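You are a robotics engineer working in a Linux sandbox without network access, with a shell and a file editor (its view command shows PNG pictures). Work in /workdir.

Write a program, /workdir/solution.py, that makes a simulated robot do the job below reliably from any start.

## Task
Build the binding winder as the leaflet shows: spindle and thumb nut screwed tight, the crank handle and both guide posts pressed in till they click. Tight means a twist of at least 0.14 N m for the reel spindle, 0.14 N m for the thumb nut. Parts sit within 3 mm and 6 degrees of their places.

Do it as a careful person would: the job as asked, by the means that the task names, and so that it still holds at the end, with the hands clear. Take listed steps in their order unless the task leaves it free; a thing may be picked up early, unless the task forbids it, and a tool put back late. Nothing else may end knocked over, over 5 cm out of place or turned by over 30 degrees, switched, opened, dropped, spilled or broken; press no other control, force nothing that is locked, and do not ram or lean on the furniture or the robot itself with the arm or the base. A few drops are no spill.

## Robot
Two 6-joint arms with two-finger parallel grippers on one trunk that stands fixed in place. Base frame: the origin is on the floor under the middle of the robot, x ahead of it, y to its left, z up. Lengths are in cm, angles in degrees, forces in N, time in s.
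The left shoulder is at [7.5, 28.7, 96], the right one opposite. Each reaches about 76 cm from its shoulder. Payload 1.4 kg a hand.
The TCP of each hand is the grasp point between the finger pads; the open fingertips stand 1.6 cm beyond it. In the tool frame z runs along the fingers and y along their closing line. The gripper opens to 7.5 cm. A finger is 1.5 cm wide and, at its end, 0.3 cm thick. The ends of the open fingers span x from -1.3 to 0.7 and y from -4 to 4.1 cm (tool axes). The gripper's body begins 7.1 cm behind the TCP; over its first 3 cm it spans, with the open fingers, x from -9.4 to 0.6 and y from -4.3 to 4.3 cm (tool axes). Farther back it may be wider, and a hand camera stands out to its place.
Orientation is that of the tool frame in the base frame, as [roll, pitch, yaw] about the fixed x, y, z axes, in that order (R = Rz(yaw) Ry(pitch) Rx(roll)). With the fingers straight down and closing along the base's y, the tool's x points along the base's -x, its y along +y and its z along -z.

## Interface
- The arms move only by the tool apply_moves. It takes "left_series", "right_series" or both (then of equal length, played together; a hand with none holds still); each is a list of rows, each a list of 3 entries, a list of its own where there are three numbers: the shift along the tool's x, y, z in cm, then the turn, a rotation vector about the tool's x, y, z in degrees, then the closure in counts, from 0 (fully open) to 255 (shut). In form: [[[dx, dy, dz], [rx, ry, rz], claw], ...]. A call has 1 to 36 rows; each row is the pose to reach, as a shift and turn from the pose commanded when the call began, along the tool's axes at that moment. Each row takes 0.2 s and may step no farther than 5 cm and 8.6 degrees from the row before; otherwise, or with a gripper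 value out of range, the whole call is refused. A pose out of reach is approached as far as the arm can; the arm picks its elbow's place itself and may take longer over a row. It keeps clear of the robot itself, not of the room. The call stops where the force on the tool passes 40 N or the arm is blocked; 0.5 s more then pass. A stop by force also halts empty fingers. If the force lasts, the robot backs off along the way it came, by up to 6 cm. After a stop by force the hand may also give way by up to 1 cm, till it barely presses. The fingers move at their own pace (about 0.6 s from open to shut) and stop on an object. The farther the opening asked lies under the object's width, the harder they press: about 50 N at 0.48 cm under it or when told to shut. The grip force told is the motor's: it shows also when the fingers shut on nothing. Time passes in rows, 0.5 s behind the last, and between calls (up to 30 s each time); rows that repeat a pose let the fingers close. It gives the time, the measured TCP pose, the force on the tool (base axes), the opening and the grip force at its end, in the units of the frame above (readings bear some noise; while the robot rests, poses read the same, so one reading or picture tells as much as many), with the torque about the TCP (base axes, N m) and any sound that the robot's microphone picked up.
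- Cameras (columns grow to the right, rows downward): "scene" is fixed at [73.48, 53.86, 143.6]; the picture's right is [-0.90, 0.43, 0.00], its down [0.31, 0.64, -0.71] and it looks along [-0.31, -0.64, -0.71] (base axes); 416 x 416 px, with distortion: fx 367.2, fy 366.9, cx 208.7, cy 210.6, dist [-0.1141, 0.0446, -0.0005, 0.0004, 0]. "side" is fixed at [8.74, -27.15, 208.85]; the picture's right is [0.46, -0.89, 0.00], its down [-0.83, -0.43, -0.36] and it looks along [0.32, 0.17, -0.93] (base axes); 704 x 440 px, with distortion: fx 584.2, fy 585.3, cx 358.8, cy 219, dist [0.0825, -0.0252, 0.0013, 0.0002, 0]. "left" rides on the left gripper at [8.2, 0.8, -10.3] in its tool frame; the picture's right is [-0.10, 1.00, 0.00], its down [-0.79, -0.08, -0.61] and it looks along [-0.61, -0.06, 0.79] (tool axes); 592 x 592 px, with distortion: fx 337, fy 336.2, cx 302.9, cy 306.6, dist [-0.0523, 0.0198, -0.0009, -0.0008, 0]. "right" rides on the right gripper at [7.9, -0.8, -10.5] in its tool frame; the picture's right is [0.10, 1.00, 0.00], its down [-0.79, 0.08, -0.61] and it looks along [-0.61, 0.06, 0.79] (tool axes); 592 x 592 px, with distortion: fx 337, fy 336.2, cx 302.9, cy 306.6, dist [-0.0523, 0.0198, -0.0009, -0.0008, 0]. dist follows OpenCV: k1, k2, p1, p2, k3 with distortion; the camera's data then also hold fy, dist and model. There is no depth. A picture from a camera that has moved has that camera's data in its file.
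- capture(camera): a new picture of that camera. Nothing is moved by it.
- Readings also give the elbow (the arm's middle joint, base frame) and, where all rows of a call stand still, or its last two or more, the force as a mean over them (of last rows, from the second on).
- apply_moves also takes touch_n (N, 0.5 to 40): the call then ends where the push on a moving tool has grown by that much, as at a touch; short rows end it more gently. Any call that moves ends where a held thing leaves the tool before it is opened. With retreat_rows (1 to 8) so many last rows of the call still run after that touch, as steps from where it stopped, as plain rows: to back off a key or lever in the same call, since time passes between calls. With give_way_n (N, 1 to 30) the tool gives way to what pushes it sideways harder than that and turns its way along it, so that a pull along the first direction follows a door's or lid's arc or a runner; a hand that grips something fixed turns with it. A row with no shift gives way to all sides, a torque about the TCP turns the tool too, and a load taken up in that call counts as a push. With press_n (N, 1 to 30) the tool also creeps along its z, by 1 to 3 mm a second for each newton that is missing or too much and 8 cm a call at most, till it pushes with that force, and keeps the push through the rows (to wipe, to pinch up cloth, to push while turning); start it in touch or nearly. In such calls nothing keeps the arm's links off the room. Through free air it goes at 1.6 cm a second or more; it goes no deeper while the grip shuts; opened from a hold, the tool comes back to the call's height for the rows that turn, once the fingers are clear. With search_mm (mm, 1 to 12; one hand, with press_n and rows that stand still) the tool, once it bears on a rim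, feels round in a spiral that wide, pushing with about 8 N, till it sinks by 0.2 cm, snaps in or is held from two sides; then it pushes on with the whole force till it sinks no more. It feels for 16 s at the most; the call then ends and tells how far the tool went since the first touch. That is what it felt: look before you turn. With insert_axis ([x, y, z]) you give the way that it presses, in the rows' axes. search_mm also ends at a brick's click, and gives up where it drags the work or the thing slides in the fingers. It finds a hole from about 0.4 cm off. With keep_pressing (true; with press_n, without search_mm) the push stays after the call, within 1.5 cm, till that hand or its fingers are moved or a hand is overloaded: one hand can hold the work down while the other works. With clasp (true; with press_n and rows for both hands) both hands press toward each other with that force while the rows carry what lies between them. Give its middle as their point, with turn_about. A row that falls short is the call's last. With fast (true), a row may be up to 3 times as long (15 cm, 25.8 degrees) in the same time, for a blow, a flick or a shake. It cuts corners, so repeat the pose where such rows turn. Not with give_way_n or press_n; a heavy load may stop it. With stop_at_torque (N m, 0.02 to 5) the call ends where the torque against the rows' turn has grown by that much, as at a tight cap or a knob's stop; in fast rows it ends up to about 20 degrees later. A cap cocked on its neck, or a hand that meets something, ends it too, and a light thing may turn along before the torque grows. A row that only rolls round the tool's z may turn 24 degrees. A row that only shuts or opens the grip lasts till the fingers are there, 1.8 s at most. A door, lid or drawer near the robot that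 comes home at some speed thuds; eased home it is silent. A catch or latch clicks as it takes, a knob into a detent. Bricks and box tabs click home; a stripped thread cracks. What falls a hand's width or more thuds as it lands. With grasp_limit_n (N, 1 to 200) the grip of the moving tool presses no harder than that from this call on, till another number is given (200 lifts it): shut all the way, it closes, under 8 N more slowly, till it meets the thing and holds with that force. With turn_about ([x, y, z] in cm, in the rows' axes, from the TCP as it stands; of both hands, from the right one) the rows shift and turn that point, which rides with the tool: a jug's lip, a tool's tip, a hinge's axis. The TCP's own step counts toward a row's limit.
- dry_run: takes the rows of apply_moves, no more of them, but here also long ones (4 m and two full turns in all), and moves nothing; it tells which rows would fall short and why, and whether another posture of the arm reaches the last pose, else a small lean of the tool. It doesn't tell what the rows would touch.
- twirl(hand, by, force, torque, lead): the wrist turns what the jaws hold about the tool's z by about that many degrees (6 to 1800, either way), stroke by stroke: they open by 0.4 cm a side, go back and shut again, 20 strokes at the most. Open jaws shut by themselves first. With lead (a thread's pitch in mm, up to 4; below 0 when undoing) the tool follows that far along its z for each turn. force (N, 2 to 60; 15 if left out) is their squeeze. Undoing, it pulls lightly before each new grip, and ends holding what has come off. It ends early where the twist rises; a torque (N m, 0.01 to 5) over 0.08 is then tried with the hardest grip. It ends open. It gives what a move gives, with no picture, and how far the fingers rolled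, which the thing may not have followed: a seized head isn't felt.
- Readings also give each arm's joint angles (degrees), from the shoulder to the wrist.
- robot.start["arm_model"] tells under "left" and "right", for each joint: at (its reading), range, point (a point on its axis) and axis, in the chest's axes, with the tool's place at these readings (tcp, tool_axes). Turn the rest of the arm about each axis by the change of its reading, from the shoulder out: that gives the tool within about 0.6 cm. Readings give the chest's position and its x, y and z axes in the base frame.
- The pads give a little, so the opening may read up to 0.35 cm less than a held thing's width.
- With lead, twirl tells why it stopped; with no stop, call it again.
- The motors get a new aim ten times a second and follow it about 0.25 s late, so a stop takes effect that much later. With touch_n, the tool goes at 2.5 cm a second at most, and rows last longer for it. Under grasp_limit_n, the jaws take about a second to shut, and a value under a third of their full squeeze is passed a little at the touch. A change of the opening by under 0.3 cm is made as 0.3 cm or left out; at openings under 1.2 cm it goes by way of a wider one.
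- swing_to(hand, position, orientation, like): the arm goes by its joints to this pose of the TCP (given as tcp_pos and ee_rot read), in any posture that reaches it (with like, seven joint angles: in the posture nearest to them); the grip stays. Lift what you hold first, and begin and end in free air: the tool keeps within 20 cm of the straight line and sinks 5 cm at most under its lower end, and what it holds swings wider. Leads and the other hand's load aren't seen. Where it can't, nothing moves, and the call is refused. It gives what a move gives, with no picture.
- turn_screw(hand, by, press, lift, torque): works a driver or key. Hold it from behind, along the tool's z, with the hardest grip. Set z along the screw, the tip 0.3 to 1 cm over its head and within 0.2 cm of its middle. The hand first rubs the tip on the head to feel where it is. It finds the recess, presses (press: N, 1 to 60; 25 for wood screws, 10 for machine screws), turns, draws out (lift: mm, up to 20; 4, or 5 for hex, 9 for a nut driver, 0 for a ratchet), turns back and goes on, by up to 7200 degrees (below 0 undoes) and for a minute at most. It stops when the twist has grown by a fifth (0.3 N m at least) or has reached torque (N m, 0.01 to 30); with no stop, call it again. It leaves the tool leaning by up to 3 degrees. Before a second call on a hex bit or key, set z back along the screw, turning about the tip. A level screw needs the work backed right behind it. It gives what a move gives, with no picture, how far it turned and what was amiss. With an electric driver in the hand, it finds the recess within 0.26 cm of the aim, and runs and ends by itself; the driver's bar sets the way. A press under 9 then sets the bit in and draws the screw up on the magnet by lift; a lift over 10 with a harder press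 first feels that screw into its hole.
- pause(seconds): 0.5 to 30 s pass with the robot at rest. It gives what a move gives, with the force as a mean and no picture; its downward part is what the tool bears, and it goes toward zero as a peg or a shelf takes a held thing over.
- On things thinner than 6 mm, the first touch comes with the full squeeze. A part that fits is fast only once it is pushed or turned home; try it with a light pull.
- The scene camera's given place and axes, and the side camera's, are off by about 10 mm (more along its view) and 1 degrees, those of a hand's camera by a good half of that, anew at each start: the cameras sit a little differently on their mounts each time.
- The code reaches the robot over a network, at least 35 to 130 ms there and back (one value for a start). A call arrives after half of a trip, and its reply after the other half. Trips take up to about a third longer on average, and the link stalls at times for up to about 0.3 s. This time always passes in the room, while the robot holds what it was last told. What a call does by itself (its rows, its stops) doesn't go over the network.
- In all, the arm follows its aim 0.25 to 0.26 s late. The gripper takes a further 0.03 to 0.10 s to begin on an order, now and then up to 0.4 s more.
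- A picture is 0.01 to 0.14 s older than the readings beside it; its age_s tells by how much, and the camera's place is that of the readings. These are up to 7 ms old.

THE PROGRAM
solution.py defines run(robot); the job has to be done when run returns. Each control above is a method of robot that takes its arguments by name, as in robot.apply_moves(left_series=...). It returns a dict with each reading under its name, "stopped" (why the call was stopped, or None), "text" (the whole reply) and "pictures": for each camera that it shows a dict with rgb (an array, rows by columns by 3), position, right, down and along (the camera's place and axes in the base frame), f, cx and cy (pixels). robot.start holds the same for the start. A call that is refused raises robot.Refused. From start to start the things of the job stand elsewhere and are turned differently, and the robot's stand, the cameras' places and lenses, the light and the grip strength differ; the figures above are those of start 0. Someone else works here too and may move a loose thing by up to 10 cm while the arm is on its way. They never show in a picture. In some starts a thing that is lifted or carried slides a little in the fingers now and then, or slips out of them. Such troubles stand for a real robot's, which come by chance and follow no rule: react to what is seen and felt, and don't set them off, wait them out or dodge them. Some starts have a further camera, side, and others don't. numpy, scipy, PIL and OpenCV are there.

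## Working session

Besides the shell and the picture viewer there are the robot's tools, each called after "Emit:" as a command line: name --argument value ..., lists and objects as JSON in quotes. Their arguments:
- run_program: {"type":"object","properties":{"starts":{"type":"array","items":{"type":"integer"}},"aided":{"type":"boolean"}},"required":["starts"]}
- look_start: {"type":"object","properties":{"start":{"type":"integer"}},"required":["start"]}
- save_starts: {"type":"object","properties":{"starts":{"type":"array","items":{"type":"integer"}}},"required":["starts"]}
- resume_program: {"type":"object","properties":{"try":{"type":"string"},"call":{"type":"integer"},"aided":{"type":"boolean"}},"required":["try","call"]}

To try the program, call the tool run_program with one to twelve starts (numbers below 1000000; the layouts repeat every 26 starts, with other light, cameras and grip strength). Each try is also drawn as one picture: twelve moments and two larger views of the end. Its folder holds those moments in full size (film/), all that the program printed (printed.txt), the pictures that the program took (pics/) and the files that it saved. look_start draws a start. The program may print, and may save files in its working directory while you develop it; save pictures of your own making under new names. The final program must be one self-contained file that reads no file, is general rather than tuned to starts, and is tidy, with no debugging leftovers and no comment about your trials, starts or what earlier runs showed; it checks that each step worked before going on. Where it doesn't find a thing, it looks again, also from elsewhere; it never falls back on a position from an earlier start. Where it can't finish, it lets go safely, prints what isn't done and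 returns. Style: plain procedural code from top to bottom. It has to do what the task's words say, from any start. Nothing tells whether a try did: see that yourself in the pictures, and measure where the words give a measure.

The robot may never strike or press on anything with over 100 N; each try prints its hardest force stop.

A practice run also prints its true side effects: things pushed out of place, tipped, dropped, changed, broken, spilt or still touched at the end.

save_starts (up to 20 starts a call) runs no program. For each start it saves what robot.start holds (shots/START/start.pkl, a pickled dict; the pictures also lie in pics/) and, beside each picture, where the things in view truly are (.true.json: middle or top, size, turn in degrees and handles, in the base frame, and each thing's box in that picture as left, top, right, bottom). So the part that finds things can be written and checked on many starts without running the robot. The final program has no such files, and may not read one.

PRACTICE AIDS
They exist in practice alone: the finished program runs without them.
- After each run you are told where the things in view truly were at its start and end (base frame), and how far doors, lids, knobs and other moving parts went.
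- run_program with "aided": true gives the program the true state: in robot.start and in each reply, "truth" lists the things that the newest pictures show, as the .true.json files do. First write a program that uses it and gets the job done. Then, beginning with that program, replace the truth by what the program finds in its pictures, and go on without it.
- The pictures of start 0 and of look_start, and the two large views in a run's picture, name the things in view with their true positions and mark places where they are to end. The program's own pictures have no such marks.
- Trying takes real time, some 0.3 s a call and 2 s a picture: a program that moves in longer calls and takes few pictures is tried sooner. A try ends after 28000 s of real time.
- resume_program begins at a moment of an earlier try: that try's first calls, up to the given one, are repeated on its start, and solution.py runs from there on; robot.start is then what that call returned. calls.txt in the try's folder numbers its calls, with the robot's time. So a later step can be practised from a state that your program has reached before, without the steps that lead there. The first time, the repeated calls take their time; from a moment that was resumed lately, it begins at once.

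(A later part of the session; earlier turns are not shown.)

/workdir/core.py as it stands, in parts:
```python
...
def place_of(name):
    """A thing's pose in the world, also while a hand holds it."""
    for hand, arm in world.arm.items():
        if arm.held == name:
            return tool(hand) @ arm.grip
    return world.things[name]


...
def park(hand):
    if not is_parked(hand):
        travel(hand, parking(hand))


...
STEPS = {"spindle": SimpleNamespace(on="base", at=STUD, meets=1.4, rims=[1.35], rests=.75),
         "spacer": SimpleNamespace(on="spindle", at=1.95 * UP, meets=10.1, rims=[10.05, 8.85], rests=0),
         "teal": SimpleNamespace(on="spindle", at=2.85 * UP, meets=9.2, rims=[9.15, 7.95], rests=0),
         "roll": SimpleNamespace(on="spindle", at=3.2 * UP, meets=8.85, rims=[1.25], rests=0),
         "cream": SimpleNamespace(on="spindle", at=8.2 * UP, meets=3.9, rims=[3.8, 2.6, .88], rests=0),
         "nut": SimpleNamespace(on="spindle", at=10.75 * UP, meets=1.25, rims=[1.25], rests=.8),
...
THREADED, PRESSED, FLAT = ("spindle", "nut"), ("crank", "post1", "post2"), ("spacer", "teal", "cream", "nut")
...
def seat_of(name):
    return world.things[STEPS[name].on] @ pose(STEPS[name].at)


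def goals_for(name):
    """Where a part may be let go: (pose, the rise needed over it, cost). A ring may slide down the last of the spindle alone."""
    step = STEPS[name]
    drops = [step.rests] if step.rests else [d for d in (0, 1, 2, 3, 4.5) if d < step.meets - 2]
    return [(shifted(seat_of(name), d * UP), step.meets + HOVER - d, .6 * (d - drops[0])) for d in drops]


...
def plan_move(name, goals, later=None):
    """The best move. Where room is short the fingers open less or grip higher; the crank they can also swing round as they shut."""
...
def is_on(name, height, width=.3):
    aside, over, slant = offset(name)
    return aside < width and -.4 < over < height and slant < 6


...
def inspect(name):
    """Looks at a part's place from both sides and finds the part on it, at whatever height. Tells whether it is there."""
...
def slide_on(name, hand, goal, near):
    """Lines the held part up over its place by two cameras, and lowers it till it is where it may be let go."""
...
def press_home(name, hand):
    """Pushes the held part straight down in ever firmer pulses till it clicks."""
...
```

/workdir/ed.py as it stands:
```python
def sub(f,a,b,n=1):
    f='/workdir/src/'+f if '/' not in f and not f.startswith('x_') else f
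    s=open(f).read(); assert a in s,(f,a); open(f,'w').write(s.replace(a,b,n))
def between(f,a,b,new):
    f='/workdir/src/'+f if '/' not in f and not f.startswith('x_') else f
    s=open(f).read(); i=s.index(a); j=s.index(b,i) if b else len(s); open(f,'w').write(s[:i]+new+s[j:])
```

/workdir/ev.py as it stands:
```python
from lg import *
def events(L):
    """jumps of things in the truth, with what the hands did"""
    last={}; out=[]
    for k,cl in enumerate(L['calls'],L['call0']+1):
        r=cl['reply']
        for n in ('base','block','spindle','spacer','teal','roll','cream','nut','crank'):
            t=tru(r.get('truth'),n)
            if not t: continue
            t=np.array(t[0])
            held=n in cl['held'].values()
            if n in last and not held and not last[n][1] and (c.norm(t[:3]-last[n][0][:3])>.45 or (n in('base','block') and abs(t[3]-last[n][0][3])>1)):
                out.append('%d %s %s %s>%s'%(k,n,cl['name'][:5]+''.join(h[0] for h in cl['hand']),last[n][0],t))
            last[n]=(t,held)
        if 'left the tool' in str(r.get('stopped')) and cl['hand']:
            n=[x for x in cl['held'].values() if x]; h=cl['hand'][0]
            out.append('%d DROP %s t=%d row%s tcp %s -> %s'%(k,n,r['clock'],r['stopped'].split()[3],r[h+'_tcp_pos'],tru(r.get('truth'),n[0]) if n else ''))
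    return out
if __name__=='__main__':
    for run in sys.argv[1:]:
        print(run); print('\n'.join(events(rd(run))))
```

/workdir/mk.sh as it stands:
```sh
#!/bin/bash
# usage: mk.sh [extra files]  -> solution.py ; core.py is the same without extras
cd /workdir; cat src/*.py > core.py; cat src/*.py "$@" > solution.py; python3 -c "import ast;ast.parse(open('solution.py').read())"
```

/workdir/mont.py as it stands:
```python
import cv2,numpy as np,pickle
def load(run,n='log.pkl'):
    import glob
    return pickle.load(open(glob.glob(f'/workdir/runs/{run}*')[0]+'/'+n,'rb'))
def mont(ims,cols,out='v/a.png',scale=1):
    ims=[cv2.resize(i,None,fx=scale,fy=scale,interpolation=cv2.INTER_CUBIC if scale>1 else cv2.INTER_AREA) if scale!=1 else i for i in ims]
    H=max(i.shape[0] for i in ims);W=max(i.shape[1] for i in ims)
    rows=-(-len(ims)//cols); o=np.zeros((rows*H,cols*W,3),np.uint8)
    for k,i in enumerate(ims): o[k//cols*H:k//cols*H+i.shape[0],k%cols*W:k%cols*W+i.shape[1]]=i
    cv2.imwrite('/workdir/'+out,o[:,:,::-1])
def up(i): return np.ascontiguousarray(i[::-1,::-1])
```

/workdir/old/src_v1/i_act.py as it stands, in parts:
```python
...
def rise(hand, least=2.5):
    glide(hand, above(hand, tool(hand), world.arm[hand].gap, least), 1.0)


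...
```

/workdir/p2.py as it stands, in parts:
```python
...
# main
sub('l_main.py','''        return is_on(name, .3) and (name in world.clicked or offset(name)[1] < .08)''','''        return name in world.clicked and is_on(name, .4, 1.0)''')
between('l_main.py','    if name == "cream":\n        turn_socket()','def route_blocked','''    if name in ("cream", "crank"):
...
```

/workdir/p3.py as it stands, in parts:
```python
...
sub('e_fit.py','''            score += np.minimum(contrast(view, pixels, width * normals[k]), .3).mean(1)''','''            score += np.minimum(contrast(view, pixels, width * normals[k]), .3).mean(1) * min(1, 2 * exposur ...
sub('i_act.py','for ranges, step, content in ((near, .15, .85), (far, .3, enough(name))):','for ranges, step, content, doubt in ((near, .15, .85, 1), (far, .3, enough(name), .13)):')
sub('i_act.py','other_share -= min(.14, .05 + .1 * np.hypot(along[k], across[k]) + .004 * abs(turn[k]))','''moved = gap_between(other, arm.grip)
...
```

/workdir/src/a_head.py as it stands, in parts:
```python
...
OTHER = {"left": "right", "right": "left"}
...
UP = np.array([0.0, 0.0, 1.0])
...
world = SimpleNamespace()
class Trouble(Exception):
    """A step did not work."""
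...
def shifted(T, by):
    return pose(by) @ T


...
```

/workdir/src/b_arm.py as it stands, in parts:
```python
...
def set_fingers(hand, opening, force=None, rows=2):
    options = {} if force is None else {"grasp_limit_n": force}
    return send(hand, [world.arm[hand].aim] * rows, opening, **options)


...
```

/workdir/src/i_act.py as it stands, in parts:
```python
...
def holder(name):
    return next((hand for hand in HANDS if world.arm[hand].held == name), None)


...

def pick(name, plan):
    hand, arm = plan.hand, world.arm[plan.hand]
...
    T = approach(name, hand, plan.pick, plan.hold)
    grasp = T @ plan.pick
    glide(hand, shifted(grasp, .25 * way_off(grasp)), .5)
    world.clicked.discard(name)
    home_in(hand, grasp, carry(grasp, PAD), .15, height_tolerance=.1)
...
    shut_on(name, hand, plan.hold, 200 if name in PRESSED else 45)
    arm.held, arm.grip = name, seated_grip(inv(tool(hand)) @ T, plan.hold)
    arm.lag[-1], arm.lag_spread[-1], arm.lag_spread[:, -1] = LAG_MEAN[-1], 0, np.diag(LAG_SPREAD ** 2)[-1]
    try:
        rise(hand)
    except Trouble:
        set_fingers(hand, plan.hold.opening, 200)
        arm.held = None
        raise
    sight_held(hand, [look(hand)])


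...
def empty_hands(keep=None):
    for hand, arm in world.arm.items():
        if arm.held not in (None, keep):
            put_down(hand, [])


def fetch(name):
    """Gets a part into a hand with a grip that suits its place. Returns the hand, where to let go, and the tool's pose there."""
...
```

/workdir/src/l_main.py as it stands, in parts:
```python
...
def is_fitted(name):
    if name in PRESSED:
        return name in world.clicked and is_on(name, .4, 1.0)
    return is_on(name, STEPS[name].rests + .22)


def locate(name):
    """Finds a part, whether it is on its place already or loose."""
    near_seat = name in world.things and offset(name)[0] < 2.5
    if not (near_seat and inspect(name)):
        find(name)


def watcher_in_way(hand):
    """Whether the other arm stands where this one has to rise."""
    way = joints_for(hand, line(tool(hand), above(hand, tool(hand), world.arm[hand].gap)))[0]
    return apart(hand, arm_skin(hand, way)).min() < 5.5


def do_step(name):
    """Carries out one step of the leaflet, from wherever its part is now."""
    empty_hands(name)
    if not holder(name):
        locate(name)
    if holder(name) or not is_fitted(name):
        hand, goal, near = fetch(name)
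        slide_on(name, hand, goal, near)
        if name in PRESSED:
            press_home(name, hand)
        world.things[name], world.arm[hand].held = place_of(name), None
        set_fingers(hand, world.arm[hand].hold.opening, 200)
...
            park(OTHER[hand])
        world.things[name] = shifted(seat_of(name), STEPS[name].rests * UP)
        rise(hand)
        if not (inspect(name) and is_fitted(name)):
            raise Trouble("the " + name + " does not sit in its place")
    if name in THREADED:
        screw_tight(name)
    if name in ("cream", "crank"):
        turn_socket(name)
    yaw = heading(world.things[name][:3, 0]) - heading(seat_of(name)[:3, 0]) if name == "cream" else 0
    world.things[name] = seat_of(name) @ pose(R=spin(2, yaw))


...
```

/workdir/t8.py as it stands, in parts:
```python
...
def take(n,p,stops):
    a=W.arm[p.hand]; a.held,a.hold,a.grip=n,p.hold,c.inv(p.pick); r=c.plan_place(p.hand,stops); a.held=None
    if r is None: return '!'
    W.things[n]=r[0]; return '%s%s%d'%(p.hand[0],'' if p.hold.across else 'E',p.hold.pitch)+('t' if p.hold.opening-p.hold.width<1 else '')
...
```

Emit:
run_program --starts '[26,27,28,30,32,33,34,35,36,37,38,39]' --aided true

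```text
start 26: the program ran to its end; ended at 1743 s after 651 calls; force stops 0; side effects: none; picture: runs/031_start26/film.png
truly, at the start (base frame, cm): spacer ring middle [41.7, 9.8, 74.7], turned 157.0 degrees; teal reel flange middle [59.2, 19.8, 75.1], turned 157.0 degrees; pink binding roll middle [38.8, -3.5, 77.2], turned -11.0 degrees; cream reel flange middle [56.2, -33.5, 75.5], turned -90.0 degrees; reel spindle middle [68.9, -13.8, 75.5], turned 94.0 degrees; thumb nut middle [48.7, -21.5, 75.0], turned -66.0 degrees; crank handle middle [58.6, -24.5, 75.1], turned -58.0 degrees; guide post middle [43.2, -22.3, 80.3], turned -90.0 degrees; guide post middle [43.2, -26.5, 80.3], turned -90.0 degrees; post block middle [43.2, -26.5, 75.2], turned -90.0 degrees
truly, at the end (base frame, cm): spacer ring middle [56.6, -7.6, 79.5], turned 145.0 degrees; teal reel flange middle [56.6, -7.5, 80.7], turned 124.0 degrees; pink binding roll middle [56.6, -7.6, 83.2], turned -13.0 degrees; cream reel flange middle [56.5, -7.6, 86.5], turned -90.0 degrees; reel spindle middle [56.6, -7.6, 83.1], turned 106.0 degrees; thumb nut middle [56.6, -7.6, 88.6], turned -105.0 degrees; crank handle middle [56.5, -12.1, 88.5], turned -96.0 degrees; guide post middle [59.2, 2.9, 81.4], turned -71.0 degrees; guide post middle [54.2, 6.9, 81.4], turned -61.0 degrees; post block middle [43.3, -26.5, 75.2], turned -91.0 degrees
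The winder is built.

start 27: the program ran to its end; ended at 1642 s after 591 calls; force stops 0; side effects: none; picture: runs/031_start27/film.png
truly, at the start (base frame, cm): spacer ring middle [34.4, 23.0, 74.7], turned 103.0 degrees; teal reel flange middle [58.9, 27.2, 75.1], turned -105.0 degrees; pink binding roll middle [34.3, 13.1, 77.2], turned -12.0 degrees; cream reel flange middle [47.9, -29.4, 75.5], turned -174.0 degrees; reel spindle middle [65.9, 1.6, 75.3], turned 22.0 degrees; thumb nut middle [55.9, -14.6, 75.0], turned -11.0 degrees; crank handle middle [30.9, -32.1, 75.1], turned -88.0 degrees; guide post middle [38.2, -17.3, 80.3], turned -90.0 degrees; guide post middle [38.2, -21.5, 80.3], turned -90.0 degrees; post block middle [38.2, -21.5, 75.2], turned -90.0 degrees; blue class mat middle [48.2, 2.0, 74.1], turned -90.0 degrees; winder base middle [51.7, 2.0, 76.3], turned -90.0 degrees
truly, at the end (base frame, cm): spacer ring middle [51.6, -2.6, 79.5], turned 133.0 degrees; teal reel flange middle [51.7, -2.5, 80.7], turned -145.0 degrees; pink binding roll middle [51.7, -2.5, 83.2], turned -42.0 degrees; cream reel flange middle [51.7, -2.5, 86.5], turned -91.0 degrees; reel spindle middle [51.6, -2.5, 83.1], turned 117.0 degrees; thumb nut middle [51.6, -2.5, 88.6], turned 0.0 degrees; crank handle middle [51.6, -7.0, 88.5], turned -144.0 degrees; guide post middle [49.2, 12.0, 81.4], turned -60.0 degrees; guide post middle [54.2, 7.9, 81.4], turned -40.0 degrees; post block middle [38.3, -21.5, 75.2], turned -90.0 degrees
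The winder is built.

start 28: the program ran to its end; ended at 1767 s after 622 calls; force stops 0; side effects: none; picture: runs/031_start28/film.png
truly, at the start (base frame, cm): spacer ring middle [43.2, 27.2, 74.7], turned -109.0 degrees; teal reel flange middle [60.7, 32.2, 75.1], turned 62.0 degrees; pink binding roll middle [44.5, 4.2, 77.2], turned 160.0 degrees; cream reel flange middle [63.8, -23.9, 75.5], turned -110.0 degrees; reel spindle middle [42.1, -18.5, 75.5], turned -65.0 degrees; thumb nut middle [72.0, -10.6, 75.0], turned -109.0 degrees; crank handle middle [47.8, -25.8, 75.1], turned 162.0 degrees; guide post middle [48.2, -12.3, 80.3], turned -90.0 degrees; guide post middle [48.2, -16.5, 80.3], turned -90.0 degrees; blue class mat middle [58.2, 7.0, 74.1], turned -90.0 degrees; winder base middle [61.7, 7.0, 76.3], turned -90.0 degrees; post block middle [48.2, -16.5, 75.2], turned -90.0 degrees
truly, at the end (base frame, cm): spacer ring middle [61.4, 2.4, 79.5], turned -137.0 degrees; teal reel flange middle [61.4, 2.5, 80.7], turned 31.0 degrees; pink binding roll middle [61.3, 2.4, 83.2], turned 170.0 degrees; cream reel flange middle [61.4, 2.4, 86.5], turned -93.0 degrees; reel spindle middle [61.3, 2.4, 83.1], turned -151.0 degrees; thumb nut middle [61.3, 2.4, 88.6], turned -92.0 degrees; crank handle middle [61.2, -2.1, 88.5], turned 170.0 degrees; guide post middle [64.1, 12.9, 81.4], turned -62.0 degrees; guide post middle [59.2, 17.0, 81.4], turned -63.0 degrees
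64 spindle the spindle slipped out of the fingers  
The winder is built.

start 30: the program ran to its end; ended at 1562 s after 549 calls; force stops 0; side effects: none; picture: runs/031_start30/film.png
truly, at the start (base frame, cm): spacer ring middle [26.0, -0.4, 74.7], turned -116.0 degrees; teal reel flange middle [56.9, 28.6, 75.1], turned 18.0 degrees; pink binding roll middle [34.6, 25.5, 77.2], turned 101.0 degrees; cream reel flange middle [44.5, -34.2, 75.5], turned 178.0 degrees; reel spindle middle [39.8, -22.8, 75.5], turned -42.0 degrees; thumb nut middle [31.9, 3.3, 75.0], turned -172.0 degrees; crank handle middle [34.8, -3.6, 75.1], turned -147.0 degrees; guide post middle [33.2, -22.3, 80.3], turned -90.0 degrees; guide post middle [33.2, -26.5, 80.3], turned -90.0 degrees; post block middle [33.2, -26.5, 75.2], turned -90.0 degrees; blue class mat middle [43.2, -3.0, 74.1], turned -90.0 degrees; winder base middle [46.7, -3.0, 76.3], turned -90.0 degrees
truly, at the end (base frame, cm): spacer ring middle [46.7, -7.5, 79.5], turned -71.0 degrees; teal reel flange middle [46.7, -7.4, 80.7], turned -24.0 degrees; pink binding roll middle [46.8, -7.4, 83.2], turned 96.0 degrees; cream reel flange middle [46.8, -7.5, 86.5], turned -92.0 degrees; reel spindle middle [46.7, -7.5, 83.1], turned -108.0 degrees; thumb nut middle [46.7, -7.5, 88.6], turned 162.0 degrees; crank handle middle [46.6, -12.0, 88.5], turned -170.0 degrees; guide post middle [49.2, 3.0, 81.4], turned -60.0 degrees; guide post middle [44.2, 7.0, 81.4], turned -50.0 degrees; post block middle [33.2, -26.5, 75.2], turned -90.0 degrees
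The winder is built.

start 32: the program ran to its end; ended at 1643 s after 594 calls; force stops 0; side effects: none; picture: runs/031_start32/film.png
truly, at the start (base frame, cm): spacer ring middle [31.8, 0.8, 74.7], turned 173.0 degrees; teal reel flange middle [55.7, 29.3, 75.1], turned 81.0 degrees; pink binding roll middle [33.0, 15.2, 77.2], turned 54.0 degrees; cream reel flange middle [49.9, -26.6, 75.5], turned 94.0 degrees; reel spindle middle [61.8, -18.1, 75.5], turned 43.0 degrees; thumb nut middle [63.1, 2.0, 75.0], turned -118.0 degrees; crank handle middle [34.5, -21.5, 75.7], turned -153.0 degrees; guide post middle [38.2, -12.3, 80.3], turned -90.0 degrees; guide post middle [38.2, -16.5, 80.3], turned -90.0 degrees; post block middle [38.2, -16.5, 75.2], turned -90.0 degrees; blue class mat middle [48.2, 7.0, 74.1], turned -90.0 degrees; winder base middle [51.7, 7.0, 76.3], turned -90.0 degrees
truly, at the end (base frame, cm): spacer ring middle [51.6, 2.6, 79.5], turned 142.0 degrees; teal reel flange middle [51.6, 2.6, 80.7], turned 39.0 degrees; pink binding roll middle [51.6, 2.6, 83.2], turned 34.0 degrees; cream reel flange middle [51.6, 2.6, 86.5], turned -93.0 degrees; reel spindle middle [51.6, 2.6, 83.1], turned -76.0 degrees; thumb nut middle [51.6, 2.6, 88.6], turned -114.0 degrees; crank handle middle [51.4, -1.9, 88.5], turned 178.0 degrees; guide post middle [54.2, 13.1, 81.4], turned -60.0 degrees; guide post middle [49.2, 17.1, 81.4], turned -50.0 degrees; post block middle [38.2, -16.4, 75.2], turned -90.0 degrees
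The winder is built.

start 33: the program ran to its end; ended at 1586 s after 573 calls; force stops 0; side effects: none; picture: runs/031_start33/film.png
truly, at the start (base frame, cm): spacer ring middle [42.3, 19.4, 74.7], turned -127.0 degrees; teal reel flange middle [59.5, 30.3, 75.1], turned -151.0 degrees; pink binding roll middle [43.4, 35.8, 77.2], turned 53.0 degrees; cream reel flange middle [54.7, -22.5, 75.5], turned -109.0 degrees; reel spindle middle [43.9, 0.6, 75.5], turned 169.0 degrees; thumb nut middle [60.2, -11.0, 75.0], turned 24.0 degrees; crank handle middle [36.3, -27.1, 75.1], turned 165.0 degrees; guide post middle [43.2, -12.3, 80.3], turned -90.0 degrees; guide post middle [43.2, -16.5, 80.3], turned -90.0 degrees; blue class mat middle [53.2, 7.0, 74.1], turned -90.0 degrees; winder base middle [56.7, 7.0, 76.3], turned -90.0 degrees; post block middle [43.2, -16.5, 75.2], turned -90.0 degrees
truly, at the end (base frame, cm): spacer ring middle [56.4, 2.6, 79.5], turned -160.0 degrees; teal reel flange middle [56.4, 2.7, 80.7], turned 170.0 degrees; pink binding roll middle [56.4, 2.7, 83.2], turned 15.0 degrees; cream reel flange middle [56.5, 2.7, 86.5], turned -90.0 degrees; reel spindle middle [56.4, 2.6, 83.1], turned 171.0 degrees; thumb nut middle [56.4, 2.6, 88.6], turned 19.0 degrees; crank handle middle [56.4, -1.8, 88.5], turned -175.0 degrees; guide post middle [54.1, 17.1, 81.4], turned -50.0 degrees; guide post middle [59.1, 13.1, 81.4], turned -41.0 degrees; post block middle [43.3, -16.3, 75.2], turned -90.0 degrees
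The winder is built.

start 34: the program ran to its end; ended at 2117 s after 799 calls; force stops 0; side effects: none; picture: runs/031_start34/film.png
truly, at the start (base frame, cm): spacer ring middle [42.3, -2.1, 74.7], turned -3.0 degrees; teal reel flange middle [63.9, 23.5, 75.1], turned 19.0 degrees; pink binding roll middle [42.8, 12.1, 77.2], turned 139.0 degrees; cream reel flange middle [60.1, -31.9, 75.5], turned 95.0 degrees; reel spindle middle [51.4, -17.3, 75.5], turned 17.0 degrees; thumb nut middle [66.7, -7.5, 75.0], turned 93.0 degrees; crank handle middle [48.7, -26.0, 75.1], turned 153.0 degrees; guide post middle [43.2, -17.3, 80.3], turned -90.0 degrees; guide post middle [43.2, -21.5, 80.3], turned -90.0 degrees; post block middle [43.2, -21.5, 75.2], turned -90.0 degrees; blue class mat middle [53.2, 2.0, 74.1], turned -90.0 degrees; winder base middle [56.7, 2.0, 76.3], turned -90.0 degrees
truly, at the end (base frame, cm): spacer ring middle [56.6, -2.7, 79.5], turned 19.0 degrees; teal reel flange middle [56.6, -2.6, 80.7], turned 7.0 degrees; pink binding roll middle [56.6, -2.6, 83.2], turned 111.0 degrees; cream reel flange middle [56.6, -2.6, 86.5], turned -91.0 degrees; reel spindle middle [56.6, -2.7, 83.1], turned -161.0 degrees; thumb nut middle [56.6, -2.7, 88.6], turned 131.0 degrees; crank handle middle [56.5, -7.1, 88.5], turned -128.0 degrees; guide post middle [54.2, 11.9, 81.4], turned -60.0 degrees; guide post middle [59.2, 7.8, 81.4], turned -70.0 degrees; post block middle [43.3, -21.5, 75.2], turned -89.0 degrees
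89 spindle the spindle is no longer where it was  
103 spindle the spindle is no longer where it was  
617 crank the crank does not sit in its place  
671 crank the crank does not sit in its place  
The winder is built.

start 35: the program ran to its end; ended at 1847 s after 712 calls; force stops 0; side effects: none; picture: runs/031_start35/film.png
truly, at the start (base frame, cm): spacer ring middle [49.2, 17.5, 74.7], turned -104.0 degrees; teal reel flange middle [72.8, 35.2, 75.1], turned -74.0 degrees; pink binding roll middle [49.2, 33.0, 77.2], turned 117.0 degrees; cream reel flange middle [67.1, -22.1, 75.5], turned -156.0 degrees; reel spindle middle [49.2, 10.4, 75.5], turned 166.0 degrees; thumb nut middle [47.1, -12.7, 75.0], turned -160.0 degrees; crank handle middle [47.0, -20.7, 75.2], turned 21.0 degrees; guide post middle [53.2, -12.3, 80.3], turned -90.0 degrees; guide post middle [53.2, -16.5, 80.3], turned -90.0 degrees; blue class mat middle [63.2, 7.0, 74.1], turned -90.0 degrees; winder base middle [66.7, 7.0, 76.3], turned -90.0 degrees; post block middle [53.2, -16.5, 75.2], turned -90.0 degrees
truly, at the end (base frame, cm): spacer ring middle [66.4, 2.7, 79.5], turned -107.0 degrees; teal reel flange middle [66.3, 2.7, 80.7], turned -99.0 degrees; pink binding roll middle [66.3, 2.8, 83.2], turned 93.0 degrees; cream reel flange middle [66.3, 2.7, 86.5], turned -92.0 degrees; reel spindle middle [66.3, 2.7, 83.1], turned -136.0 degrees; thumb nut middle [66.3, 2.7, 88.6], turned -128.0 degrees; crank handle middle [66.1, -1.8, 88.5], turned -129.0 degrees; guide post middle [69.1, 13.1, 81.4], turned -73.0 degrees; guide post middle [64.2, 17.2, 81.4], turned -50.0 degrees
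233 spacer the left hand is held back  
235 left the left hand is held back  
The winder is built.

start 36: the program ran to its end; ended at 1823 s after 646 calls; force stops 0; side effects: none; picture: runs/031_start36/film.png
truly, at the start (base frame, cm): spacer ring middle [45.4, -12.3, 74.7], turned -165.0 degrees; teal reel flange middle [45.0, -0.7, 75.1], turned 34.0 degrees; pink binding roll middle [50.8, 25.4, 77.2], turned -17.0 degrees; cream reel flange middle [61.2, -33.5, 75.5], turned -90.0 degrees; reel spindle middle [72.8, -27.7, 75.4], turned -53.0 degrees; thumb nut middle [50.8, -39.9, 75.0], turned 147.0 degrees; crank handle middle [43.3, -17.5, 75.1], turned 180.0 degrees; guide post middle [48.2, -22.3, 80.3], turned -90.0 degrees; guide post middle [48.2, -26.5, 80.3], turned -90.0 degrees; blue class mat middle [58.2, -3.0, 74.1], turned -90.0 degrees; winder base middle [61.7, -3.0, 76.3], turned -90.0 degrees; post block middle [48.2, -26.5, 75.2], turned -90.0 degrees
truly, at the end (base frame, cm): spacer ring middle [61.0, -8.4, 79.5], turned 166.0 degrees; teal reel flange middle [61.0, -8.3, 80.7], turned 8.0 degrees; pink binding roll middle [61.0, -8.4, 83.2], turned -54.0 degrees; cream reel flange middle [60.9, -8.4, 86.5], turned -94.0 degrees; reel spindle middle [61.0, -8.4, 83.1], turned -80.0 degrees; thumb nut middle [61.0, -8.4, 88.6], turned -178.0 degrees; crank handle middle [60.6, -12.8, 88.5], turned -139.0 degrees; guide post middle [64.0, 2.0, 81.4], turned -62.0 degrees; guide post middle [59.3, 6.2, 81.4], turned -63.0 degrees; post block middle [48.1, -26.5, 75.2], turned -90.0 degrees
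The winder is built.

start 37: the program ran to its end; ended at 1632 s after 596 calls; force stops 0; side effects: none; picture: runs/031_start37/film.png
truly, at the start (base frame, cm): spacer ring middle [33.3, -4.8, 74.7], turned 90.0 degrees; teal reel flange middle [53.5, 13.0, 75.1], turned -170.0 degrees; pink binding roll middle [42.3, 21.5, 77.2], turned -93.0 degrees; cream reel flange middle [51.2, -38.5, 75.5], turned -90.0 degrees; reel spindle middle [37.0, 0.2, 75.5], turned -165.0 degrees; thumb nut middle [40.6, -17.6, 75.0], turned 80.0 degrees; crank handle middle [44.1, -25.6, 75.1], turned -161.0 degrees; guide post middle [38.2, -27.3, 80.3], turned -90.0 degrees; guide post middle [38.2, -31.5, 80.3], turned -90.0 degrees; post block middle [38.2, -31.5, 75.2], turned -90.0 degrees; blue class mat middle [48.2, -8.0, 74.1], turned -90.0 degrees; winder base middle [51.7, -8.0, 76.3], turned -90.0 degrees
truly, at the end (base frame, cm): spacer ring middle [51.7, -12.4, 79.5], turned 98.0 degrees; teal reel flange middle [51.8, -12.4, 80.7], turned 177.0 degrees; pink binding roll middle [51.7, -12.4, 83.2], turned -126.0 degrees; cream reel flange middle [51.7, -12.5, 86.5], turned -90.0 degrees; reel spindle middle [51.8, -12.4, 83.1], turned -164.0 degrees; thumb nut middle [51.8, -12.4, 88.6], turned 87.0 degrees; crank handle middle [51.8, -17.0, 88.5], turned 168.0 degrees; guide post middle [54.2, -1.9, 81.4], turned -60.0 degrees; guide post middle [49.2, 2.1, 81.4], turned -50.0 degrees; post block middle [38.3, -31.5, 75.2], turned -90.0 degrees
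The winder is built.

start 38: the program ran to its end; ended at 1512 s after 548 calls; force stops 0; side effects: none; picture: runs/031_start38/film.png
truly, at the start (base frame, cm): spacer ring middle [37.7, 26.3, 74.7], turned -137.0 degrees; teal reel flange middle [53.4, 28.9, 75.1], turned 120.0 degrees; pink binding roll middle [29.6, 0.9, 77.2], turned -78.0 degrees; cream reel flange middle [48.1, -37.2, 75.5], turned -116.0 degrees; reel spindle middle [59.4, -4.4, 75.5], turned -5.0 degrees; thumb nut middle [27.0, -19.8, 75.0], turned -50.0 degrees; crank handle middle [36.0, -42.7, 74.8], turned -45.0 degrees; guide post middle [33.2, -22.3, 80.3], turned -90.0 degrees; guide post middle [33.2, -26.5, 80.3], turned -90.0 degrees; post block middle [33.2, -26.5, 75.2], turned -90.0 degrees; blue class mat middle [43.2, -3.0, 74.1], turned -90.0 degrees; winder base middle [46.7, -3.0, 76.3], turned -90.0 degrees
truly, at the end (base frame, cm): spacer ring middle [46.7, -7.5, 79.5], turned -137.0 degrees; teal reel flange middle [46.7, -7.5, 80.7], turned 79.0 degrees; pink binding roll middle [46.7, -7.4, 83.2], turned -109.0 degrees; cream reel flange middle [46.7, -7.4, 86.5], turned -90.0 degrees; reel spindle middle [46.7, -7.5, 83.1], turned 139.0 degrees; thumb nut middle [46.7, -7.5, 88.6], turned -2.0 degrees; crank handle middle [46.7, -11.9, 88.5], turned -131.0 degrees; guide post middle [49.2, 3.0, 81.4], turned -60.0 degrees; guide post middle [44.2, 7.0, 81.4], turned -51.0 degrees; post block middle [33.5, -26.5, 75.2], turned -91.0 degrees
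The winder is built.

start 39: the program ran to its end; ended at 1706 s after 606 calls; force stops 0; side effects: none; picture: runs/031_start39/film.png
truly, at the start (base frame, cm): spacer ring middle [27.9, 28.0, 74.7], turned -148.0 degrees; teal reel flange middle [54.2, 34.5, 75.1], turned -90.0 degrees; pink binding roll middle [33.3, 13.9, 77.2], turned 72.0 degrees; cream reel flange middle [45.5, -12.8, 75.5], turned 12.0 degrees; reel spindle middle [58.3, -17.1, 75.4], turned 42.0 degrees; thumb nut middle [35.1, -25.6, 75.0], turned 45.0 degrees; crank handle middle [30.9, -19.6, 75.1], turned -20.0 degrees; guide post middle [33.2, -7.3, 80.3], turned -90.0 degrees; guide post middle [33.2, -11.5, 80.3], turned -90.0 degrees; post block middle [33.2, -11.5, 75.2], turned -90.0 degrees; blue class mat middle [43.2, 12.0, 74.1], turned -90.0 degrees; winder base middle [46.7, 12.0, 76.3], turned -90.0 degrees
truly, at the end (base frame, cm): spacer ring middle [46.7, 7.6, 79.5], turned -89.0 degrees; teal reel flange middle [46.7, 7.6, 80.7], turned -122.0 degrees; pink binding roll middle [46.7, 7.5, 83.2], turned 70.0 degrees; cream reel flange middle [46.7, 7.6, 86.5], turned -91.0 degrees; reel spindle middle [46.7, 7.5, 83.1], turned -102.0 degrees; thumb nut middle [46.7, 7.5, 88.6], turned 86.0 degrees; crank handle middle [46.6, 3.1, 88.5], turned -84.0 degrees; guide post middle [44.2, 22.0, 81.4], turned -49.0 degrees; guide post middle [49.2, 18.0, 81.4], turned -53.0 degrees; post block middle [33.2, -11.4, 75.2], turned -90.0 degrees
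84 spindle the spindle slipped out of the fingers  
The winder is built.
```

```bash
cd /workdir && ls runs/031_start34 | head -20; python3 ev.py 031_26 031_27 031_28 031_30 031_32 031_33 031_34 031_35 031_36 031_37 031_38 031_39 | cut -c1-260; python3 lg.py 031_34 t 575 730 guess
```

```text
calls.txt
cp_crank_566.pkl
cp_cream_354.pkl
cp_nut_400.pkl
cp_post1_732.pkl
cp_post2_764.pkl
cp_roll_327.pkl
cp_spacer_266.pkl
cp_spindle_48.pkl
cp_teal_297.pkl
film
film.png
log.pkl
pics
printed.txt
solution.py
031_26
269 roll applyr [ 38.8  -3.5  77.2 -11.    0. ]>[ 40.3  -9.4  77.2 -10.    0. ]
031_27

031_28
63 DROP ['spindle'] t=176 row16 tcp [54.27, -2.12, 94.37] -> [(48.2, -5.9, 80.3, -165.0, 0)]
031_30

031_32

031_33

031_34
726 crank applyl [  55.7   -7.    88.5 -140.     0. ]>[  56.5   -7.1   88.5 -128.     0. ]
031_35

031_36
65 spindle applyr [47.1 26.1 75.5 10.  97. ]>[46.3 25.9 75.5 11.  98. ]
87 spindle applyl [46.3 25.9 75.5 11.  97. ]>[46.9 26.  75.5 12.  97. ]
573 crank applyr [  60.1  -12.8   88.5 -146.     0. ]>[  60.6  -12.8   88.5 -139.     0. ]
031_37

031_38

031_39
83 DROP ['spindle'] t=225 row6 tcp [45.87, -20.74, 88.61] -> [(48.2, -21.3, 75.5, -22.0, 98)]
576 at crank [-.23 .38 .26 -.03 .05 -.01]
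579 sight crank .00 .74 [-.06 .28 .69 -.06 .04 -.08] 1.73 T(49.1 -26.0 78.1 137 83)
582 sight crank .00 .80 [-.07 .14 .92 -. .04 .01] 1.73 T(56.6 -7.2 91.4 -151 2)
586 sight crank .00 .70 [-.09 -.7 .41 .08 -.01 -.1] 1.73 T(56.3 -7.4 89.8 -151 2)
586 base .93 [. -. .17 -.02 .02 -.] [False, True]
586 carrier cream .69 [-. -. . .08 -.02 -.]
586 carrier socket .92 .75 [-.02 -.01 .]
587 home crank [.04 1.07 .45] T(56.6 -7.2 89.6 -151 2)
590 sight crank .00 .77 [-.09 -.46 .25 .22 -.01 -.28] 1.73 T(56.9 -7.3 89.3 -152 3)
590 rim crank .72 .10 [.17 .57 1.54] [-3.3 -2. 1.9] T(56.9 -7.3 89.3 -152 3)
593 sight crank .00 .80 [-.02 1.11 -.15 -.01 -.02 -.02] 1.73 T(56.9 -7.2 89.2 -151 2)
593 rim crank .72 None [.16 .45 .98] [3.3 2.1 -2.] T(56.9 -7.2 89.2 -151 2)
597 sight crank .00 .66 [-.2 -3.8 .45 -.21 .05 .38] 1.73 T(56.8 -7.2 90.3 -151 2)
597 base .91 [. -. .02 . . -.] [False, True]
597 carrier cream .57 [. -. -. -.01 .04 -.]
597 carrier socket .94 .00 [-.06 -. -.]
601 home crank [.01 .93 1.42] T(56.5 -7.2 89.4 -151 2)
604 sight crank .00 .77 [-.03 -3.32 .22 .15 -. -.06] 1.73 T(56.8 -7.3 89.2 -151 2)
604 rim crank .72 .10 [.14 .53 4.05] [-2.9 -2.1 3.] T(56.8 -7.3 89.2 -151 2)
607 sight crank .00 .83 [. .59 -.11 .03 -.01 -.01] 1.73 T(56.5 -7.1 88.7 -151 6)
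607 rim crank .72 None [.33 -.02 1.41] [4.3 2.9 -1.2] T(56.5 -7.1 88.7 -151 6)
608 press crank 17 set() [.37 -.04 1.13] T(56.4 -7.1 88.6 -151 6)
609 press crank 23 set() [.39 -.04 .98] T(56.4 -7.1 88.6 -151 5)
610 STOP right stopped in row 15 (right hand): the arm was blocked; the commanded pose is now the measured one 1.73
611 press crank 30 set() [1.25 -.08 1.75] T(55.6 -7.0 88.6 -151 4)
617 base .94 [. . -.2 .03 -.01 -.] [True, True]
617 carrier cream .81 [. . . . .01 .]
617 carrier socket .74 2.25 [.01 .03 .04]
617 inspect crank .73 [.02 .2 .04] T(55.5 -7.0 88.6 -148 0)
617 TROUBLE crank the crank does not sit in its place T(55.5 -7.0 88.6 -148 0)
625 confirm base .95 [-.01 . .03 -. -.03 -.01] T(56.6 1.8 76.3 -90 0)
627 confirm block 1.00 [.01 -.01 -.1 -.01 -.02 -.01] T(43.2 -21.5 75.2 -90 0)
631 base .93 [. -. -.01 .01 -. -.] [True, True]
631 carrier cream .85 [. -. . -.04 .01 .]
631 carrier socket .69 .00 [.06 . .01]
631 inspect crank .71 [.02 .05 .18] T(55.5 -7.0 88.6 -148 0)
631 plan crank right 40.00 2.40 3.40 True .21
634 approach crank .49 True [.02 .01 -. -.01 .04 .] T(55.5 -7.0 88.6 -148 0)
636 at crank [-.15 .28 .49 .09 .06 -.03]
639 sight crank .00 .61 [-.1 9.07 .1 .14 -. -.11] 1.73 T(55.6 -6.9 91.4 -148 0)
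641 sight crank .00 .67 [-.28 .71 .32 .01 .01 .01] 1.73 T(55.6 -7.0 91.6 -148 9)
645 sight crank .00 .67 [.02 -14.85 -.02 -.13 -.01 .13] 1.73 T(55.5 -7.2 90.2 -148 10)
645 base .94 [. . .05 -.03 .01 .] [True, True]
645 carrier cream .84 [. . . -.03 . .]
645 carrier socket .82 .00 [.01 -.01 -.]
657 home crank [.05 1.53 1.99] T(55.6 -6.9 90.1 -147 3)
660 sight crank .00 .71 [-.44 -.18 .3 -.12 .01 -.07] 1.73 T(55.7 -7.0 88.8 -148 5)
660 rim crank .72 .10 [.15 .36 .83] [-.1 -.3 3.] T(55.7 -7.0 88.8 -148 5)
662 press crank 17 set() [.19 .21 .45] T(55.8 -7.0 88.6 -148 5)
663 press crank 23 set() [.26 .17 .62] T(55.9 -7.0 88.6 -148 4)
664 STOP right stopped in row 11 (right hand): the arm was blocked; the commanded pose is now the measured one 1.73
665 press crank 30 set() [.45 .09 1.04] T(56.0 -7.0 88.5 -149 4)
671 base .98 [. . -.06 .02 .01 -.] [True, True]
671 carrier cream .85 [. -. -. .01 -. .]
671 carrier socket .80 .00 [-.03 -.02 .01]
671 inspect crank .79 [.03 .13 .13] T(56.0 -7.0 88.6 -140 0)
671 TROUBLE crank the crank does not sit in its place T(56.0 -7.0 88.6 -140 0)
679 confirm base .95 [-.01 . -.01 . -.02 -.] T(56.6 1.8 76.3 -90 0)
681 confirm block 1.00 [.02 -.01 .07 .01 -. -.] T(43.2 -21.5 75.2 -90 0)
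685 base .92 [. . .01 .01 -. -.] [True, True]
685 carrier cream .86 [. . . .01 .03 -.]
685 carrier socket .69 .00 [.03 -.04 .01]
685 inspect crank .65 [.03 .04 .1] T(56.0 -7.0 88.6 -140 0)
685 plan crank right 40.00 2.40 3.40 True .42
688 approach crank .48 True [.01 . . -. .06 .] T(56.0 -7.0 88.6 -140 0)
690 at crank [. -.01 -.12 .02 .01 .07]
693 sight crank .00 .57 [.14 .47 -.12 -.04 -.02 -.1] 1.73 T(56.2 -6.9 91.7 -140 1)
695 sight crank .00 .57 [-.45 .67 .39 .04 .01 -.06] 1.73 T(56.3 -6.9 91.6 -140 1)
699 sight crank .00 .71 [-.16 .94 .13 .04 . -.02] 1.73 T(56.3 -7.1 90.4 -140 2)
699 base .94 [. -. . -.03 . -.] [True, True]
699 carrier cream .84 [. -. -. -.04 .05 -.01]
699 carrier socket .85 -.75 [.03 -.01 -.01]
706 home crank [.08 1.16 1.37] T(56.1 -7.0 89.5 -140 1)
709 sight crank .00 .58 [.36 -1.08 -.31 -.09 -.01 .08] 1.73 T(56.8 -7.2 89.1 -141 4)
709 rim crank .72 .10 [.94 .56 3.13] [1.8 1.3 4.2] T(56.8 -7.2 89.1 -141 4)
712 sight crank .00 .70 [.69 -.79 -.59 .05 -.01 -.03] 1.73 T(55.7 -7.1 88.6 -140 1)
712 rim crank .72 None [.31 .11 1.2] [4.9 4.1 1.9] T(55.7 -7.1 88.6 -140 1)
713 press crank 17 set() [.32 -.02 .99] T(55.7 -7.1 88.5 -140 1)
714 press crank 23 {'crank'} [.38 -.1 .8] T(55.6 -7.1 88.4 -141 1)
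720 base .92 [. -. . .02 -. .] [True, True]
720 carrier cream .87 [. -. . -. . .]
720 carrier socket .78 .00 [.03 .02 .01]
720 inspect crank .69 [.02 -. .13] T(55.7 -7.0 88.5 -140 0)
720 socket 12.99
720 strokes crank left 45.00 1.80 20.00 12.99 T(55.7 -7.0 88.5 -140 0)
723 approach crank .73 True [. -. . -.01 -. -.] T(55.7 -7.0 88.5 -140 0)
726 stroke crank 12.99 -.44 T(56.5 -7.1 88.5 -128 0)
```

```bash
cd /workdir && python3 lg.py 031_35 t 222 262 guess; python3 lg.py 031_35 c 226 240 spacer;  python3 lg.py 031_34 t 60 125 guess
```

```text
224 approach spacer .99 True [-.02 -.19 . .03 -.02 -.01] T(49.2 17.5 74.7 -104 0)
227 at spacer [.04 .44 -.1 -.05 .02 -.07]
230 sight spacer .00 .94 [.11 -.83 -.15 .03 .03 .12] 3.84 T(49.3 17.6 77.5 -103 0)
232 sight spacer .00 .97 [-.15 -.01 .21 -.06 .04 .01] 3.84 T(66.3 2.7 92.8 -105 1)
233 TROUBLE spacer the left hand is held back T(66.6 2.6 92.7 -104 2)
235 TROUBLE left the left hand is held back
237 confirm base .85 [.03 -.02 -.04 .02 .01 .] T(66.4 7.2 76.3 -91 0)
239 confirm block 1.00 [.01 -.01 -.03 .03 -.03 -.02] T(53.2 -16.5 75.2 -90 0)
242 sight spacer .00 .98 [-.01 .01 .01 -.03 . .02] 3.84 T(65.5 3.1 91.8 -104 1)
246 sight spacer .00 .91 [.03 .01 -.05 .1 -. -.25] 3.84 T(66.4 2.8 91.6 -104 1)
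246 base .98 [. -. -.06 -.02 -.02 .] [True, True]
246 carrier spindle .73 [-. -. -. .02 -. .]
249 home spacer [.06 10.63 .58] T(66.3 2.7 90.1 -105 0)
250 rim spacer 10.05 .10 [.15 10.53 1.02] [.9 -.2 1.9] T(66.4 2.7 90.1 -104 0)
251 rim spacer 10.05 .20 [.34 8.92 .78] [3.7 -.9 -1.2] T(66.1 2.8 88.4 -105 1)
252 rim spacer 8.85 .10 [.03 8.41 .23] [-.2 .1 1.6] T(66.3 2.7 87.9 -104 1)
226 apply l 670.6 [49.16, 18.21, 73.74] 5.61   [(49.2, 17.5, 74.7, -104.0, 0)]
227 apply l 671.8 [49.21, 18.1, 73.79] 5.61   [(49.2, 17.5, 74.7, -104.0, 0)]
228 apply l 673.8 [49.23, 18.14, 73.8] 3.84   [(49.2, 17.6, 74.8, -103.0, 0)]
229 apply l 675.8 [49.25, 18.12, 76.5] 3.84   [(49.3, 17.5, 77.5, -103.0, 0)]
230 captu None None     [(49.3, 17.6, 77.5, -103.0, 0)]
231 apply l 681.8 [66.58, 2.79, 92.42] 3.84   [(66.3, 2.7, 92.8, -105.0, 1)]
232 captu None None     [(66.3, 2.7, 92.8, -105.0, 1)]
233 apply l 684.4 [66.51, 2.69, 92.24] 3.84   [(66.6, 2.6, 92.7, -104.0, 2)]
234 swing l 685.2 [66.59, 2.74, 92.25] 3.84   [(66.6, 2.6, 92.7, -104.0, 2)]
235 apply l 687.4 [66.98, 2.61, 92.71] 3.84   [(66.8, 2.5, 94.2, -104.0, 3)]
236 apply r 693.1 [52.81, -8.05, 93.92] 7.51   [(66.1, 2.9, 92.5, -104.0, 0)]
237 captu None None     [(66.1, 2.9, 92.5, -104.0, 0)]
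238 apply r 698.0 [49.84, -16.87, 82.01] 7.51   [(66.0, 2.9, 92.5, -104.0, 0)]
239 captu None None     [(66.0, 2.9, 92.5, -104.0, 0)]
240 apply r 703.3 [24.85, -47.06, 102.99] 7.51   [(66.0, 2.9, 92.5, -104.0, 0)]
60 down nut .30 [-.11 .09 .15 -.01 -.08 .02] T(45.2 3.7 75.1 133 1)
64 confirm nut .94 [-. -. . .11 -.2 .] T(45.2 3.7 75.1 133 0)
68 confirm spindle .59 [-.79 -.33 .22 .03 -.02 -.01] T(51.4 -17.3 75.5 17 98)
68 find_in spindle .57 T(51.4 -17.3 75.5 17 98)
68 plan spindle right 90.00 4.00 2.80 False 9.96
71 approach spindle .58 True [-.02 -. -.19 -.03 .02 .] T(51.4 -17.3 75.5 17 98)
73 at spindle [-.27 .09 .47 -.04 .01 .]
76 sight spindle .00 .70 [-.01 1.4 -1.01 .02 -.09 .] 1.10 T(50.9 -17.1 79.4 3 97)
79 sight spindle .00 .75 [-. 1.23 -.11 -.01 .02 -.] 1.10 T(53.3 -21.0 78.9 -168 95)
80 down spindle .30 [.36 -.02 .08 -.16 .01 -.] T(52.9 -21.0 75.8 -171 94)
86 confirm spindle .42 [-.25 -17.4 -1.34 .05 -.08 -.03] T(53.6 -21.2 75.5 -37 98)
86 find_in spindle .40 T(53.6 -21.2 75.5 -37 98)
86 plan spindle right 75.00 4.00 2.80 True 1.70
89 approach spindle .25 True [.02 -.01 .18 .05 -.04 .] T(53.6 -21.2 75.5 -37 98)
89 TROUBLE spindle the spindle is no longer where it was T(53.6 -21.2 75.5 -37 98)
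94 confirm base .94 [-.04 .02 -.05 -.01 -. .] T(56.7 2.0 76.3 -90 0)
96 confirm block 1.00 [. -.01 -.08 .02 .01 -.01] T(43.2 -21.5 75.2 -90 0)
100 confirm spindle .39 [-.54 5.99 .68 .03 .03 -.02] T(53.6 -21.2 75.5 -37 98)
100 find_in spindle .39 T(53.6 -21.2 75.5 -37 98)
100 plan spindle right 50.00 4.00 2.80 True 3.87
103 approach spindle .21 True [-. . -.03 -.03 -.01 -.] T(53.6 -21.2 75.5 -37 98)
103 TROUBLE spindle the spindle is no longer where it was T(53.6 -21.2 75.5 -37 98)
109 confirm base .91 [-.03 .02 -.01 -. -. .] T(56.7 2.0 76.3 -90 0)
111 confirm block 1.00 [. -.01 .01 .01 -. -.01] T(43.2 -21.5 75.2 -90 0)
115 confirm spindle .42 [.31 .01 .17 -.01 -.03 .01] T(53.6 -21.2 75.5 -37 98)
115 find_in spindle .67 T(53.6 -21.2 75.5 -37 98)
115 plan spindle right 75.00 4.00 2.80 True 4.70
119 approach spindle .46 True [.05 .02 -.45 .07 . .] T(53.6 -21.2 75.5 -37 98)
122 at spindle [.58 .18 -.21 . .02 .01]
125 sight spindle .00 .58 [.05 .63 -.2 -.02 -.06 -.05] 1.12 T(53.4 -21.2 77.5 -33 97)
```

```bash
cd /workdir && python3 - <<'EOF'
from ed import *
sub('i_act.py','''def pick(name, plan):
    hand, arm = plan.hand, world.arm[plan.hand]
''','''def take(name, plan):
    """Grips a part as planned."""
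    hand, arm = plan.hand, world.arm[plan.hand]
''')
sub('i_act.py','''    arm.lag[-1], arm.lag_spread[-1], arm.lag_spread[:, -1] = ''','''

def pick(name, plan):
    """Grips a part, lifts it and measures how it lies in the hand. Its weight is learnt anew."""
    hand, arm = plan.hand, world.arm[plan.hand]
    take(name, plan)
    arm.lag[-1], arm.lag_spread[-1], arm.lag_spread[:, -1] = ''')
between('l_main.py','def do_step(name):','    if name in THREADED:','''def leave(name, hand):
    """Lets go of a part on its place and looks how it sits."""
    world.things[name], world.arm[hand].held = place_of(name), None
    set_fingers(hand, world.arm[hand].hold.opening, 200)
    if watcher_in_way(hand):
        park(OTHER[hand])
    world.things[name] = shifted(seat_of(name), STEPS[name].rests * UP)
    rise(hand)
    if not inspect(name):
        raise Trouble("the " + name + " is not on its place")


def put_on(name):
    """Brings a part onto its place. A push fit binds when it leans in the fingers; a new grip there sets it straight."""
    hand, goal, near = fetch(name)
    slide_on(name, hand, goal, near)
    if name in PRESSED:
        press_home(name, hand)
    leave(name, hand)
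    if name in PRESSED and name not in world.clicked and is_on(name, .45):
        plan = plan_move(name, goals_for(name))
        if plan.final and np.isfinite(plan.cost):
            take(name, plan)
            press_home(name, plan.hand)
            leave(name, plan.hand)
    if not is_fitted(name):
        raise Trouble("the " + name + " does not sit in its place")


def do_step(name):
    """Carries out one step of the leaflet, from wherever its part is now."""
    empty_hands(name)
    if not holder(name):
        locate(name)
    if holder(name) or not is_fitted(name):
        put_on(name)
''')
EOF
sed -i "s#^RESUME = .*#RESUME = '031_start34/cp_crank_566'#" x_dbg.py; ./mk.sh x_dbg.py; sed -n '/^def take(/,/^def tool_for/p' src/i_act.py
```

```text
def take(name, plan):
    """Grips a part as planned."""
    hand, arm = plan.hand, world.arm[plan.hand]
    note("plan", name, hand, 180 - tilt(plan.hold.poses[0]), plan.hold.height, plan.hold.opening, plan.final, plan.cost)
    T = approach(name, hand, plan.pick, plan.hold)
    grasp = T @ plan.pick
    glide(hand, shifted(grasp, .25 * way_off(grasp)), .5)
    world.clicked.discard(name)
    home_in(hand, grasp, carry(grasp, PAD), .15, height_tolerance=.1)
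    note("at", name, gap_between(tool(hand), grasp))
    shut_on(name, hand, plan.hold, 200 if name in PRESSED else 45)
    arm.held, arm.grip = name, seated_grip(inv(tool(hand)) @ T, plan.hold)


def pick(name, plan):
    """Grips a part, lifts it and measures how it lies in the hand. Its weight is learnt anew."""
    hand, arm = plan.hand, world.arm[plan.hand]
    take(name, plan)
    arm.lag[-1], arm.lag_spread[-1], arm.lag_spread[:, -1] = LAG_MEAN[-1], 0, np.diag(LAG_SPREAD ** 2)[-1]
    try:
        rise(hand)
    except Trouble:
        set_fingers(hand, plan.hold.opening, 200)
        arm.held = None
        raise
    sight_held(hand, [look(hand)])


def tool_for(hand, goal, near):
```

Emit:
resume_program --try "031_start34" --call 566 --aided true

```text
start 34: the program ran to its end; ended at 1855 s after 110 calls; force stops 0; side effects: none; picture: runs/032_start34/film.png
truly, at the start (base frame, cm): spacer ring middle [42.3, -2.1, 74.7], turned -3.0 degrees; teal reel flange middle [63.9, 23.5, 75.1], turned 19.0 degrees; pink binding roll middle [42.8, 12.1, 77.2], turned 139.0 degrees; cream reel flange middle [60.1, -31.9, 75.5], turned 95.0 degrees; reel spindle middle [51.4, -17.3, 75.5], turned 17.0 degrees; thumb nut middle [66.7, -7.5, 75.0], turned 93.0 degrees; crank handle middle [48.7, -26.0, 75.1], turned 153.0 degrees; guide post middle [43.2, -17.3, 80.3], turned -90.0 degrees; guide post middle [43.2, -21.5, 80.3], turned -90.0 degrees; post block middle [43.2, -21.5, 75.2], turned -90.0 degrees; blue class mat middle [53.2, 2.0, 74.1], turned -90.0 degrees; winder base middle [56.7, 2.0, 76.3], turned -90.0 degrees
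truly, at the end (base frame, cm): spacer ring middle [56.6, -2.7, 79.5], turned 18.0 degrees; teal reel flange middle [56.6, -2.6, 80.7], turned -1.0 degrees; pink binding roll middle [56.6, -2.7, 83.2], turned 119.0 degrees; cream reel flange middle [56.7, -2.6, 86.5], turned -90.0 degrees; reel spindle middle [56.6, -2.7, 83.1], turned -161.0 degrees; thumb nut middle [56.6, -2.7, 88.6], turned 131.0 degrees; crank handle middle [56.6, -7.1, 88.5], turned -150.0 degrees; guide post middle [54.2, 11.9, 81.4], turned -59.0 degrees; guide post middle [59.2, 7.8, 81.4], turned -70.0 degrees; post block middle [43.3, -21.7, 75.2], turned -90.0 degrees
[] None
```

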